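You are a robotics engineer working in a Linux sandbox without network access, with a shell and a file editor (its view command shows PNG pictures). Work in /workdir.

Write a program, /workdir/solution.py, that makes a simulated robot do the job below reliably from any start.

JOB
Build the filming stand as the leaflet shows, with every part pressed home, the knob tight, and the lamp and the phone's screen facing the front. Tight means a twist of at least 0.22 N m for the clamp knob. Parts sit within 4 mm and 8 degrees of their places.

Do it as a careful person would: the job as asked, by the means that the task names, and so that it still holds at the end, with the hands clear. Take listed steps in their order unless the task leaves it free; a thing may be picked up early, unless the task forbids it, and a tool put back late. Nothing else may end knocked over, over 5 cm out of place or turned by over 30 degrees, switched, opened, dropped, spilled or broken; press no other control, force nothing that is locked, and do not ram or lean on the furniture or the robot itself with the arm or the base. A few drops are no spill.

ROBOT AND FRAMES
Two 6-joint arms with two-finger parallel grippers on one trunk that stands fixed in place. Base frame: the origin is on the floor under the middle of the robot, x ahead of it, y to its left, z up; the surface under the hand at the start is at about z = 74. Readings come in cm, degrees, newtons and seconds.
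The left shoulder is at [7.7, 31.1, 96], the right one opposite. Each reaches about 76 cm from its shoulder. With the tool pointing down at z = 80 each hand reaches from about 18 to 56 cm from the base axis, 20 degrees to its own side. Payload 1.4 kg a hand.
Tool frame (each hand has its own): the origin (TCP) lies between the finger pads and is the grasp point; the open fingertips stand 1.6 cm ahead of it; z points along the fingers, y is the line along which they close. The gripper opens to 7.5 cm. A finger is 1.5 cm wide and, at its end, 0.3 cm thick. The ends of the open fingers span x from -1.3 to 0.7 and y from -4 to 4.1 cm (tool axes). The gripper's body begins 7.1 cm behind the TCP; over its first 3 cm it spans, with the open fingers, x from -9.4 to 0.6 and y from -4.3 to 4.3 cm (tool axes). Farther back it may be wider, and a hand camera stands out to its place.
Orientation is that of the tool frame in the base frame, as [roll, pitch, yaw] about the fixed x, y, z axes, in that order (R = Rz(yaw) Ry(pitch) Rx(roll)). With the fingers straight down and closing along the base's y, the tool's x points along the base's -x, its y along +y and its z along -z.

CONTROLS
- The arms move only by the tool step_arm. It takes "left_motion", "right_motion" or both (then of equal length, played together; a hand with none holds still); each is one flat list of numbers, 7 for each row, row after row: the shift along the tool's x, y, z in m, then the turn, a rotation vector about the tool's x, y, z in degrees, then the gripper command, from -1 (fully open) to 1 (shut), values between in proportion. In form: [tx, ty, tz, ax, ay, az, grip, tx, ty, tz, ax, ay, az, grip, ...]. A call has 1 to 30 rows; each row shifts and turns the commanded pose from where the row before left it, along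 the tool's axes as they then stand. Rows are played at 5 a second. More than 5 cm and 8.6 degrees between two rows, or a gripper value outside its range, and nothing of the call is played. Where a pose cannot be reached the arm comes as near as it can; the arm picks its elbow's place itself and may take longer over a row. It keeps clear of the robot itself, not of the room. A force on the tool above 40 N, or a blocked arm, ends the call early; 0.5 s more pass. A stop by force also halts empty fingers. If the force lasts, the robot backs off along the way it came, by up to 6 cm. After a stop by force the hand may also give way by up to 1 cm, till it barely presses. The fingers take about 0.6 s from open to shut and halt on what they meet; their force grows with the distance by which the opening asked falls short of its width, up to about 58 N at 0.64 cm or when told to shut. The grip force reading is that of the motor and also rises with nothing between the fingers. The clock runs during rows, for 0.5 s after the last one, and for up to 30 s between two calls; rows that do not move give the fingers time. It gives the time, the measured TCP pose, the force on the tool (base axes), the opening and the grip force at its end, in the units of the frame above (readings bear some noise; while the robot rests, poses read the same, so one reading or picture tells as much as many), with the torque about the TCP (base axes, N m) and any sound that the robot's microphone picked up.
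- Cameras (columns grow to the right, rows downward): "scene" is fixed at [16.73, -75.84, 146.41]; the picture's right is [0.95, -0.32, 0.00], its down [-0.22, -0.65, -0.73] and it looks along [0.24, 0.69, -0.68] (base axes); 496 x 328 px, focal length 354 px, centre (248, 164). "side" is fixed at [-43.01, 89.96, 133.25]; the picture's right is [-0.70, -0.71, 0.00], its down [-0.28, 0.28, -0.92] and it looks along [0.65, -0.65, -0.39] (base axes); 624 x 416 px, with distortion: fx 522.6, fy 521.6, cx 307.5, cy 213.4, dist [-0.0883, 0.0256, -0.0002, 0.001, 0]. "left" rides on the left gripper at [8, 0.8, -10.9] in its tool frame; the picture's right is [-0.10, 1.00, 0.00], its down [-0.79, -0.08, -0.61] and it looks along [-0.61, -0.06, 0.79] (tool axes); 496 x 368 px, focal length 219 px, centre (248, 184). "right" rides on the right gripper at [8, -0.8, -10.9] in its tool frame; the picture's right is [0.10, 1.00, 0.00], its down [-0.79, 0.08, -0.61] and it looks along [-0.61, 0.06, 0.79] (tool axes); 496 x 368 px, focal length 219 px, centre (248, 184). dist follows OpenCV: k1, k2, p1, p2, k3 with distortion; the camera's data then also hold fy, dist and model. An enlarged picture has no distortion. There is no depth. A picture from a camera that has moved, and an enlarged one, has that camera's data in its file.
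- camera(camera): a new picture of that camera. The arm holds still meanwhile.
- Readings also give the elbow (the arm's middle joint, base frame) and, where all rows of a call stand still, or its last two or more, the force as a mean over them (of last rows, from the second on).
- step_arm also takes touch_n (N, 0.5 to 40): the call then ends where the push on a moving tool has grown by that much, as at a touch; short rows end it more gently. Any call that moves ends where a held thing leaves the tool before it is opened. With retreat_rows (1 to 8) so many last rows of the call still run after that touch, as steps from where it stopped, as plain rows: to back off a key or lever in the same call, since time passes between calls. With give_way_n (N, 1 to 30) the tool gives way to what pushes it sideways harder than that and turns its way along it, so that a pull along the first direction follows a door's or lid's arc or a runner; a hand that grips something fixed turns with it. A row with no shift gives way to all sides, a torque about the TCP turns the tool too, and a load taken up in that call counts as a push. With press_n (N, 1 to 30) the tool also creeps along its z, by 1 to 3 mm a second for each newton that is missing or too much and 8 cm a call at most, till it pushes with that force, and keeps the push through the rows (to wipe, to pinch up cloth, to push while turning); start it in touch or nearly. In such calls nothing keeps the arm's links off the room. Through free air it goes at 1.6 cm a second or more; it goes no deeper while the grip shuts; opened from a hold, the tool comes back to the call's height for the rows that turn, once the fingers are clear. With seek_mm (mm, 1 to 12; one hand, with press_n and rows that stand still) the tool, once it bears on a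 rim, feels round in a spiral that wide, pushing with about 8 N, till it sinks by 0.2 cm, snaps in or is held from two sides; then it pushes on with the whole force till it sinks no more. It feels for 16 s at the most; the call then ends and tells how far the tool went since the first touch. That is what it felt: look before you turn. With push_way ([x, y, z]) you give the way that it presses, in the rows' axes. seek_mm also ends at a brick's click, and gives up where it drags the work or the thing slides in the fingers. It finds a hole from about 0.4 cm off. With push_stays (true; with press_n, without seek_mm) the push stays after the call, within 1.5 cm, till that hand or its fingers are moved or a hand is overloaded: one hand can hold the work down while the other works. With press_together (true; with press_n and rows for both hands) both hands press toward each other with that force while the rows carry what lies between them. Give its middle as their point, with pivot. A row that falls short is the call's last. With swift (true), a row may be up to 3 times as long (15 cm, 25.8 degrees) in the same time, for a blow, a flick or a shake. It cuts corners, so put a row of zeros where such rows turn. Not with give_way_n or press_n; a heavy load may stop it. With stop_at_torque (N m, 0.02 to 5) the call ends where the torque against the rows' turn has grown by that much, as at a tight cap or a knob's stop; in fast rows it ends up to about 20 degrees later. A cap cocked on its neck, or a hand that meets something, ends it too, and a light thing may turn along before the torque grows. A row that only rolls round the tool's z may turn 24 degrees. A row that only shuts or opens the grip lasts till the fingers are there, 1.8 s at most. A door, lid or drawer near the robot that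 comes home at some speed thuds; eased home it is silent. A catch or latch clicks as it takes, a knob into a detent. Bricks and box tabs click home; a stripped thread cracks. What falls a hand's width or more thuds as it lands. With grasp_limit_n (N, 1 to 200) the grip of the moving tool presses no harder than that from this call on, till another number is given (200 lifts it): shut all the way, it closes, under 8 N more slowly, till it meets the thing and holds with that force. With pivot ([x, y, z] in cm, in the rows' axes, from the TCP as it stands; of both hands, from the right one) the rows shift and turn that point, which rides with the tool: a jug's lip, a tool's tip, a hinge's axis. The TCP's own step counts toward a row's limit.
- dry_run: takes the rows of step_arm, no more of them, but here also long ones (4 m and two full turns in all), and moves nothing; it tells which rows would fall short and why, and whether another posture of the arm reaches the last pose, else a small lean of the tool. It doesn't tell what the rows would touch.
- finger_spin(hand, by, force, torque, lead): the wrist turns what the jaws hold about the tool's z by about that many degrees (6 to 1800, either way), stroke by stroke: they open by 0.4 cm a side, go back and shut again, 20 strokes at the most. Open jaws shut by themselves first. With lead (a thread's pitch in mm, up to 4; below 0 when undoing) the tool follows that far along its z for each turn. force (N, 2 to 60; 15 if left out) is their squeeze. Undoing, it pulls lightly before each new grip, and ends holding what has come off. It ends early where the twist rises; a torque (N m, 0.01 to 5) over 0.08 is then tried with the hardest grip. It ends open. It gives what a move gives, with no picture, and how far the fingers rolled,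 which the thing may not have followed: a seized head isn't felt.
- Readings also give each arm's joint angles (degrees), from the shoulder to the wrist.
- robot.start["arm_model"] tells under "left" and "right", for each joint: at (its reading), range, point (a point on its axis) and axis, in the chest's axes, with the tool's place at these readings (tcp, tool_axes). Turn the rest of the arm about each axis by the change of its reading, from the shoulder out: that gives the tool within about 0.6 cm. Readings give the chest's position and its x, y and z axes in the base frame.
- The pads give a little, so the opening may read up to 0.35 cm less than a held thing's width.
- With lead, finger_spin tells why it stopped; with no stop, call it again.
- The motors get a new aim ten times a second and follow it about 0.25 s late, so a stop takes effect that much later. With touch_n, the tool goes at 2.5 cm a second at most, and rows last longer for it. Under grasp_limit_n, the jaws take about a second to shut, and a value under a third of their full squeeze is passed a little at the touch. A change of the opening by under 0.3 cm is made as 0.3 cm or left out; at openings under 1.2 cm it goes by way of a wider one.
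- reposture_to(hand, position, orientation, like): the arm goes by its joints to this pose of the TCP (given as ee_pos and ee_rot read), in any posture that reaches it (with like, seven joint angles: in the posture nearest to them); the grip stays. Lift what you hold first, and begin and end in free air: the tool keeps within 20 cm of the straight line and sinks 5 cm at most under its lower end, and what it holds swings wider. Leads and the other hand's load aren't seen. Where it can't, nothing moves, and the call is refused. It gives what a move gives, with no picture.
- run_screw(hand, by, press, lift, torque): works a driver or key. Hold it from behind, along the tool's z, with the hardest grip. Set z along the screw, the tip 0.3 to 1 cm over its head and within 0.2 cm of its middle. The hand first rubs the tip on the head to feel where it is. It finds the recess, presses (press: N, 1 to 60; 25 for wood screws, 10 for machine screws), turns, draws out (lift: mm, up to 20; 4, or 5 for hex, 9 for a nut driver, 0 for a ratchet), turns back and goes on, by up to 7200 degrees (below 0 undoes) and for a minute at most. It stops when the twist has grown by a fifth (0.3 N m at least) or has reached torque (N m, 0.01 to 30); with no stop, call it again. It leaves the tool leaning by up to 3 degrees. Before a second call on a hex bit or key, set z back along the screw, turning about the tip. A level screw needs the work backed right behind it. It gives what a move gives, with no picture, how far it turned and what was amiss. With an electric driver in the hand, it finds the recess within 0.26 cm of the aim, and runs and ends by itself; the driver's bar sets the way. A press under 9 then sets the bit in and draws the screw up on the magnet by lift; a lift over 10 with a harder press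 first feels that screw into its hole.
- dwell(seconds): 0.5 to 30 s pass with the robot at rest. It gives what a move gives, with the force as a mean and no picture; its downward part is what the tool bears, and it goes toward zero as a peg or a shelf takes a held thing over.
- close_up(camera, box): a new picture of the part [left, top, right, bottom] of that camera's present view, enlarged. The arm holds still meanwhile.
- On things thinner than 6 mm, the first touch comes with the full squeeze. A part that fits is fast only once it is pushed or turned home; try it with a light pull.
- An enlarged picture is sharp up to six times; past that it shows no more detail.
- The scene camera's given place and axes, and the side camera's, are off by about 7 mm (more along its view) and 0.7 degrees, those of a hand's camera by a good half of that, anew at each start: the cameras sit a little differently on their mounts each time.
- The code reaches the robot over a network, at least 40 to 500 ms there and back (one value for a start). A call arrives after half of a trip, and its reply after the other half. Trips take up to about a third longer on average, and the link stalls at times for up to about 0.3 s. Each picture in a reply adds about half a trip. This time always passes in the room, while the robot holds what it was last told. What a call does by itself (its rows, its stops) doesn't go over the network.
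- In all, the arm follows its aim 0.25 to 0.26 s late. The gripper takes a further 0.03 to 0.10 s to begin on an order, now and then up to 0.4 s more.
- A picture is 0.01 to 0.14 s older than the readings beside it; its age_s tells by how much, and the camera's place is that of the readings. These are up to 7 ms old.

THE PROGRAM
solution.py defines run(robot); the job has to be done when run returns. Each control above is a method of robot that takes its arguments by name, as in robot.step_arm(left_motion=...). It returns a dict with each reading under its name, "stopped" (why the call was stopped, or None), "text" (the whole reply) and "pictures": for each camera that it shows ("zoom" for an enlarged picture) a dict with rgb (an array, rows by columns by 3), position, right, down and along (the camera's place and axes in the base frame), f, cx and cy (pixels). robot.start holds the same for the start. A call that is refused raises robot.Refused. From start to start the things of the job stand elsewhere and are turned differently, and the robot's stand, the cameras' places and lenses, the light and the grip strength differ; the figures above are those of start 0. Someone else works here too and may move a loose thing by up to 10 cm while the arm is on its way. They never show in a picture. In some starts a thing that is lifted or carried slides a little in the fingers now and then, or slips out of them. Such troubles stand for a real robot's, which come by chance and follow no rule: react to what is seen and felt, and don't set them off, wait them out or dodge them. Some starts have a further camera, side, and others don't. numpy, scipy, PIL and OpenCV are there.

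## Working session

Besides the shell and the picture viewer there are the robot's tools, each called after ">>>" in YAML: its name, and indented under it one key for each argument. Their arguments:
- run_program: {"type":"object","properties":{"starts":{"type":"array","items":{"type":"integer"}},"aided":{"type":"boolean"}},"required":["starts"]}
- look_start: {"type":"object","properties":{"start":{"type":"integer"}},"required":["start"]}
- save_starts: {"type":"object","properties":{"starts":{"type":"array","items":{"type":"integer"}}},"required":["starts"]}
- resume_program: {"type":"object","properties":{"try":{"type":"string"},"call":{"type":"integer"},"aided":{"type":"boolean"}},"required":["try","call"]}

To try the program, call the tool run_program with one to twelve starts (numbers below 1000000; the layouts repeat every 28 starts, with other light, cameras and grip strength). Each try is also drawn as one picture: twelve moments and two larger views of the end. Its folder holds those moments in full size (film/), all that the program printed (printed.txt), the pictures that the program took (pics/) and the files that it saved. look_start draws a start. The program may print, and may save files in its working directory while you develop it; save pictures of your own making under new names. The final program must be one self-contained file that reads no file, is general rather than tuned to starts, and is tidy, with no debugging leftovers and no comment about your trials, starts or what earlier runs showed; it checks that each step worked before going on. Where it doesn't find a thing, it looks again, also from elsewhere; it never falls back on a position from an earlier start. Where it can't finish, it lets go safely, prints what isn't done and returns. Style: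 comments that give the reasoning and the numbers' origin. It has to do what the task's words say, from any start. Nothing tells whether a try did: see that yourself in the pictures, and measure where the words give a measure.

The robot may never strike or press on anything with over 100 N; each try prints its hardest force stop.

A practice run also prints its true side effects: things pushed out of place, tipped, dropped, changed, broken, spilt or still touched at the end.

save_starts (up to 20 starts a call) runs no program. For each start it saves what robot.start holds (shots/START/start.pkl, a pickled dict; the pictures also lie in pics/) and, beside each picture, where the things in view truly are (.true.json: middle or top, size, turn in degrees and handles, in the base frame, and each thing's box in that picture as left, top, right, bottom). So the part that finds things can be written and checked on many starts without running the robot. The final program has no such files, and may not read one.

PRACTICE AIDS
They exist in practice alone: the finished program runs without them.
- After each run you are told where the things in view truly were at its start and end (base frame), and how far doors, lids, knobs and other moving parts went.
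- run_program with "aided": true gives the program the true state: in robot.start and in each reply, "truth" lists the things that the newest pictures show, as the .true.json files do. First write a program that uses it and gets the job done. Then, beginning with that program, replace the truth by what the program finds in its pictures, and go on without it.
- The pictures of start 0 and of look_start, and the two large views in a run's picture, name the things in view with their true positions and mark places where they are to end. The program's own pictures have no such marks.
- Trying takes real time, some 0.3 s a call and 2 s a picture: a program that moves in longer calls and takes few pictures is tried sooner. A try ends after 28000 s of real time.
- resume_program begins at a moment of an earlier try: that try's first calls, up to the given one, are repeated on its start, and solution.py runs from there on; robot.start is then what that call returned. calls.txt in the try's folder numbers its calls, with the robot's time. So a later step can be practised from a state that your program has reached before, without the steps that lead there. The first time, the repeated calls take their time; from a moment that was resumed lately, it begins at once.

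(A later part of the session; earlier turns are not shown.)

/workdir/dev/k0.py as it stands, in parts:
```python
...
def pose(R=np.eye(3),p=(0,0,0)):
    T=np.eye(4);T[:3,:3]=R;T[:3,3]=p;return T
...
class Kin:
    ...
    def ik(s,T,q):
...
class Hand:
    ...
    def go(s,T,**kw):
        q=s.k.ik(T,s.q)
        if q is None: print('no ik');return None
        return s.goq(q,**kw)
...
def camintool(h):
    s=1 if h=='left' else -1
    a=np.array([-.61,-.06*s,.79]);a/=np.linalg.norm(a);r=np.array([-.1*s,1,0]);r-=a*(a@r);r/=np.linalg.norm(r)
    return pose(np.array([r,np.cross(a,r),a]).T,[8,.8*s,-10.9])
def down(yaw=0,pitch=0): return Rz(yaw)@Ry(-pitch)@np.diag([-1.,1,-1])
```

```bash
cd /workdir; cat >> dev/k0.py <<'E'
def lookpose(H,target,d,az,el,row=95,zmin=84):
    """tool pose whose camera sees target at picture row `row`, from distance d, looking toward azimuth az, elevation el (90 = straight down)"""
    X=camintool(H.h);v=X[:3,:3]@np.array([0,(row-184)/219.4,1]);v/=np.linalg.norm(v)
    a0=np.degrees(np.arctan2(-v[0],v[2]))
    R=down(az,90-el-a0);p=np.array(target)-d*R@v-R@X[:3,3]
    T=pose(R,p)
    return T if p[2]>zmin else None
def proj(pic,P):
    c=(np.array(P)-pic['position'])@np.array([pic['right'],pic['down'],pic['along']]).T
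    return c[...,:2]/c[...,2:]*pic['f']+[pic['cx'],pic['cy']]
def zoom(robot,h,uv,z):
    w,hh=496/z,368/z
    l=int(np.clip(uv[0]-w/2,0,496-w));t=int(np.clip(uv[1]-hh/2,0,368-hh))
    return robot.close_up(camera=h,box=[l,t,l+int(w),t+int(hh)])
E
cat > solution.py <<'E'
import sys; sys.path.insert(0,'/workdir/dev')
from k0 import *
def run(robot):
    Hs={h:Hand(robot,h) for h in('left','right')}; log=[]
    things=robot.start['truth']
    home={'left':pose(down(0),[28,40,98]),'right':pose(down(0),[28,-40,98])}
    for h in Hs: Hs[h].go(home[h])
    for h in Hs:
      H=Hs[h]
      for t in things:
        c=np.array(t['centre'])
        if (c[1]>8)!=(h=='left') or t['name']=='work board': continue
        head=np.degrees(np.arctan2(c[1]-(30 if h=='left' else -30),c[0]-6))
        for daz,el in ((0,80),(-50,55),(50,55)):
            for d in (20,23,26,30):
                T=lookpose(H,c,d,head+daz,el,zmin=87)
                if T is not None and H.k.ik(T,H.q) is not None: break
            else: continue
            H.go(T,still=3)
            r=robot.camera(camera=h);p=r['pictures'][h]
            z=np.clip(496/((max(t['size'])*1.1+4)/d*219),2,5)
            zz=zoom(robot,h,proj(p,c),z)['pictures']['zoom']
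            log.append(dict(h=h,name=t['name'],t=t,read={k:v for k,v in H.r.items() if k not in('pictures','text')},wide=p,zoom=zz,truth=r['truth']))
      H.go(home[h])
    pickle.dump(log,open('log.pkl','wb'))
E
```

```text
(no output)
```

>>> run_program:
  starts: [2,4,15]
  aided: true

```text
start 2: the program ran to its end; ended at 146 s after 97 calls; force stops 0; side effects: none; picture: runs/006_start2/film.png
truly, at the start (base frame, cm): stand base middle [55.2, 7.8, 76.3], turned 165.0 degrees; spacer sleeve middle [35.2, 42.8, 75.5], turned -93.0 degrees; short stand arm middle [35.3, 22.6, 75.6], turned -21.0 degrees; spacer sleeve middle [60.7, 21.2, 75.5], turned 2.0 degrees; long stand arm middle [47.4, 36.6, 75.6], turned -152.0 degrees; spacer sleeve middle [58.0, 33.8, 75.5], turned -178.0 degrees; medium stand arm middle [44.6, 48.4, 75.6], turned -80.0 degrees; phone middle [52.1, -6.1, 78.6], turned 179.0 degrees; shutter remote middle [35.3, -18.5, 75.4], turned 5.0 degrees; square column middle [58.9, -15.5, 75.9], turned -3.0 degrees; clamp knob middle [38.0, -8.2, 75.6], turned 92.0 degrees; microphone middle [32.3, 2.9, 75.7], turned -76.0 degrees; foam windscreen middle [28.8, -25.0, 76.1], turned -106.0 degrees; video lamp middle [53.5, -32.6, 75.5], turned 178.0 degrees; phone cradle middle [52.0, -9.9, 77.1], turned -1.0 degrees; work board middle [46.3, 10.0, 74.3], turned -91.0 degrees
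truly, at the end (base frame, cm): stand base middle [55.2, 7.8, 76.3], turned 165.0 degrees; spacer sleeve middle [35.2, 42.8, 75.5], turned -93.0 degrees; short stand arm middle [35.3, 22.6, 75.6], turned -21.0 degrees; spacer sleeve middle [60.7, 21.2, 75.5], turned 2.0 degrees; long stand arm middle [47.4, 36.6, 75.6], turned -152.0 degrees; spacer sleeve middle [58.0, 33.8, 75.5], turned -178.0 degrees; medium stand arm middle [44.6, 48.4, 75.6], turned -80.0 degrees; phone middle [52.1, -6.1, 78.6], turned 179.0 degrees; shutter remote middle [35.3, -18.5, 75.4], turned 5.0 degrees; square column middle [58.9, -15.5, 75.9], turned -3.0 degrees; clamp knob middle [38.0, -8.2, 75.6], turned 92.0 degrees; microphone middle [32.3, 2.9, 75.7], turned -76.0 degrees; foam windscreen middle [28.8, -25.0, 76.1], turned -106.0 degrees; video lamp middle [53.5, -32.6, 75.5], turned 178.0 degrees; phone cradle middle [52.0, -9.9, 77.1], turned -1.0 degrees; parts block middle [50.9, -23.1, 75.7], turned -91.0 degrees

start 4: the program ran to its end; ended at 88 s after 70 calls; force stops 0; side effects: none; picture: runs/006_start4/film.png
truly, at the start (base frame, cm): stand base middle [46.5, 10.4, 76.3], turned 5.0 degrees; spacer sleeve middle [36.9, 25.5, 75.5], turned 119.0 degrees; short stand arm middle [45.6, 35.9, 75.6], turned -103.0 degrees; spacer sleeve middle [47.3, 24.0, 75.5], turned -116.0 degrees; long stand arm middle [63.6, 39.7, 75.6], turned -56.0 degrees; spacer sleeve middle [64.0, 20.6, 75.5], turned 169.0 degrees; medium stand arm middle [53.2, 36.6, 75.6], turned -174.0 degrees; phone middle [59.4, -9.5, 78.6], turned 180.0 degrees; shutter remote middle [41.0, -33.9, 75.4], turned -40.0 degrees; square column middle [57.9, -18.2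, 82.4], turned -3.0 degrees; clamp knob middle [42.4, -10.4, 75.6], turned 0.0 degrees; microphone middle [65.2, -19.1, 75.7], turned 160.0 degrees; foam windscreen middle [35.9, -25.4, 76.1], turned -141.0 degrees; video lamp middle [66.4, -39.9, 75.1], turned 2.0 degrees; phone cradle middle [59.4, -13.3, 77.1], turned 0.0 degrees; parts block middle [58.3, -26.5, 75.7], turned -90.0 degrees
truly, at the end (base frame, cm): stand base middle [46.5, 10.4, 76.3], turned 5.0 degrees; spacer sleeve middle [36.9, 25.5, 75.5], turned 119.0 degrees; short stand arm middle [45.6, 35.9, 75.6], turned -103.0 degrees; spacer sleeve middle [47.3, 24.0, 75.5], turned -116.0 degrees; long stand arm middle [63.6, 39.7, 75.6], turned -56.0 degrees; spacer sleeve middle [64.0, 20.6, 75.5], turned 169.0 degrees; medium stand arm middle [53.2, 36.6, 75.6], turned -174.0 degrees; phone middle [59.4, -9.5, 78.6], turned 180.0 degrees; shutter remote middle [41.0, -33.9, 75.4], turned -40.0 degrees; square column middle [57.9, -18.2, 82.4], turned -3.0 degrees; clamp knob middle [42.4, -10.4, 75.6], turned 0.0 degrees; microphone middle [65.2, -19.1, 75.7], turned 160.0 degrees; foam windscreen middle [35.9, -25.4, 76.1], turned -141.0 degrees; video lamp middle [66.4, -39.9, 75.1], turned 2.0 degrees; phone cradle middle [59.4, -13.3, 77.1], turned 0.0 degrees; parts block middle [58.3, -26.5, 75.7], turned -90.0 degrees

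start 15: the program ran to its end; ended at 148 s after 121 calls; force stops 0; side effects: none; picture: runs/006_start15/film.png
truly, at the start (base frame, cm): stand base middle [47.3, 4.3, 76.3], turned 1.0 degrees; spacer sleeve middle [34.9, 15.9, 75.5], turned -92.0 degrees; short stand arm middle [55.8, 33.4, 75.6], turned -38.0 degrees; spacer sleeve middle [29.1, 31.2, 75.5], turned 126.0 degrees; long stand arm middle [45.1, 37.2, 75.6], turned -80.0 degrees; spacer sleeve middle [42.0, 20.6, 75.5], turned 22.0 degrees; medium stand arm middle [33.2, 43.7, 75.5], turned 85.0 degrees; phone middle [52.0, -15.0, 78.6], turned 180.0 degrees; shutter remote middle [36.8, -36.2, 75.4], turned -153.0 degrees; square column middle [65.7, -23.6, 75.5], turned 14.0 degrees; clamp knob middle [35.0, -16.0, 75.6], turned 0.0 degrees; microphone middle [30.9, 1.3, 75.7], turned -6.0 degrees; foam windscreen middle [29.4, -6.4, 76.1], turned 169.0 degrees; video lamp middle [51.0, -35.0, 78.7], turned -90.0 degrees; phone cradle middle [40.8, -7.5, 75.5], turned 19.0 degrees; parts block middle [51.0, -32.0, 75.7], turned -90.0 degrees
truly, at the end (base frame, cm): stand base middle [47.3, 4.3, 76.3], turned 1.0 degrees; spacer sleeve middle [34.9, 15.9, 75.5], turned -92.0 degrees; short stand arm middle [55.8, 33.4, 75.6], turned -38.0 degrees; spacer sleeve middle [29.1, 31.2, 75.5], turned 126.0 degrees; long stand arm middle [45.1, 37.2, 75.6], turned -80.0 degrees; spacer sleeve middle [42.0, 20.6, 75.5], turned 22.0 degrees; medium stand arm middle [33.2, 43.7, 75.5], turned 85.0 degrees; phone middle [52.0, -15.0, 78.6], turned 180.0 degrees; shutter remote middle [36.8, -36.2, 75.4], turned -153.0 degrees; square column middle [65.7, -23.6, 75.5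], turned 14.0 degrees; clamp knob middle [35.0, -16.0, 75.6], turned 0.0 degrees; microphone middle [30.9, 1.3, 75.7], turned -6.0 degrees; foam windscreen middle [29.4, -6.4, 76.1], turned 169.0 degrees; video lamp middle [51.0, -35.0, 78.7], turned -90.0 degrees; phone cradle middle [40.8, -7.5, 75.5], turned 19.0 degrees; parts block middle [51.0, -32.0, 75.7], turned -90.0 degrees
```

```bash
cd /workdir; cat > dev/mont.py <<'E'
import cv2,numpy as np
def mont(ims,path,cols=4,labels=None,size=None,gamma=1.0):
    out=[]
    for k,i in enumerate(ims):
        i=i.copy()
        if size: i=cv2.resize(i,size,interpolation=cv2.INTER_AREA if size[0]<i.shape[1] else cv2.INTER_CUBIC)
        if gamma!=1: i=(255*(i/255.)**gamma).astype(np.uint8)
        i=np.ascontiguousarray(i[...,::-1])
        if labels: cv2.putText(i,str(labels[k]),(3,14),0,0.5,(0,255,255),1)
        out.append(i)
    while len(out)%cols: out.append(out[0]*0)
    cv2.imwrite(path,np.vstack([np.hstack(out[i:i+cols]) for i in range(0,len(out),cols)]))
E
python3 - <<'E'
import sys; sys.path.insert(0,'/workdir/dev')
import pickle
from mont import *
L=[(s,i,e) for s in (2,4,15) for i,e in enumerate(pickle.load(open(f'runs/006_start{s}/log.pkl','rb')))]
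def m(names,path,n=12):
    S=[(s,i,e) for nm in names for s,i,e in [x for x in L if x[2]['name']==nm][:n]]
    print(path,len(S))
    mont([e['zoom']['rgb'] for s,i,e in S],path,4,[f"{s}/{i} {e['name']}" for s,i,e in S],(496,368),0.7)
m(['square column','microphone'],'v/a.png',8)
m(['video lamp','phone cradle'],'v/b.png',8)
m(['stand base','spacer sleeve','short stand arm','clamp knob','foam windscreen','shutter remote'],'v/c.png',3)
E
```

```text
v/a.png 7
v/b.png 8
v/c.png 18
```

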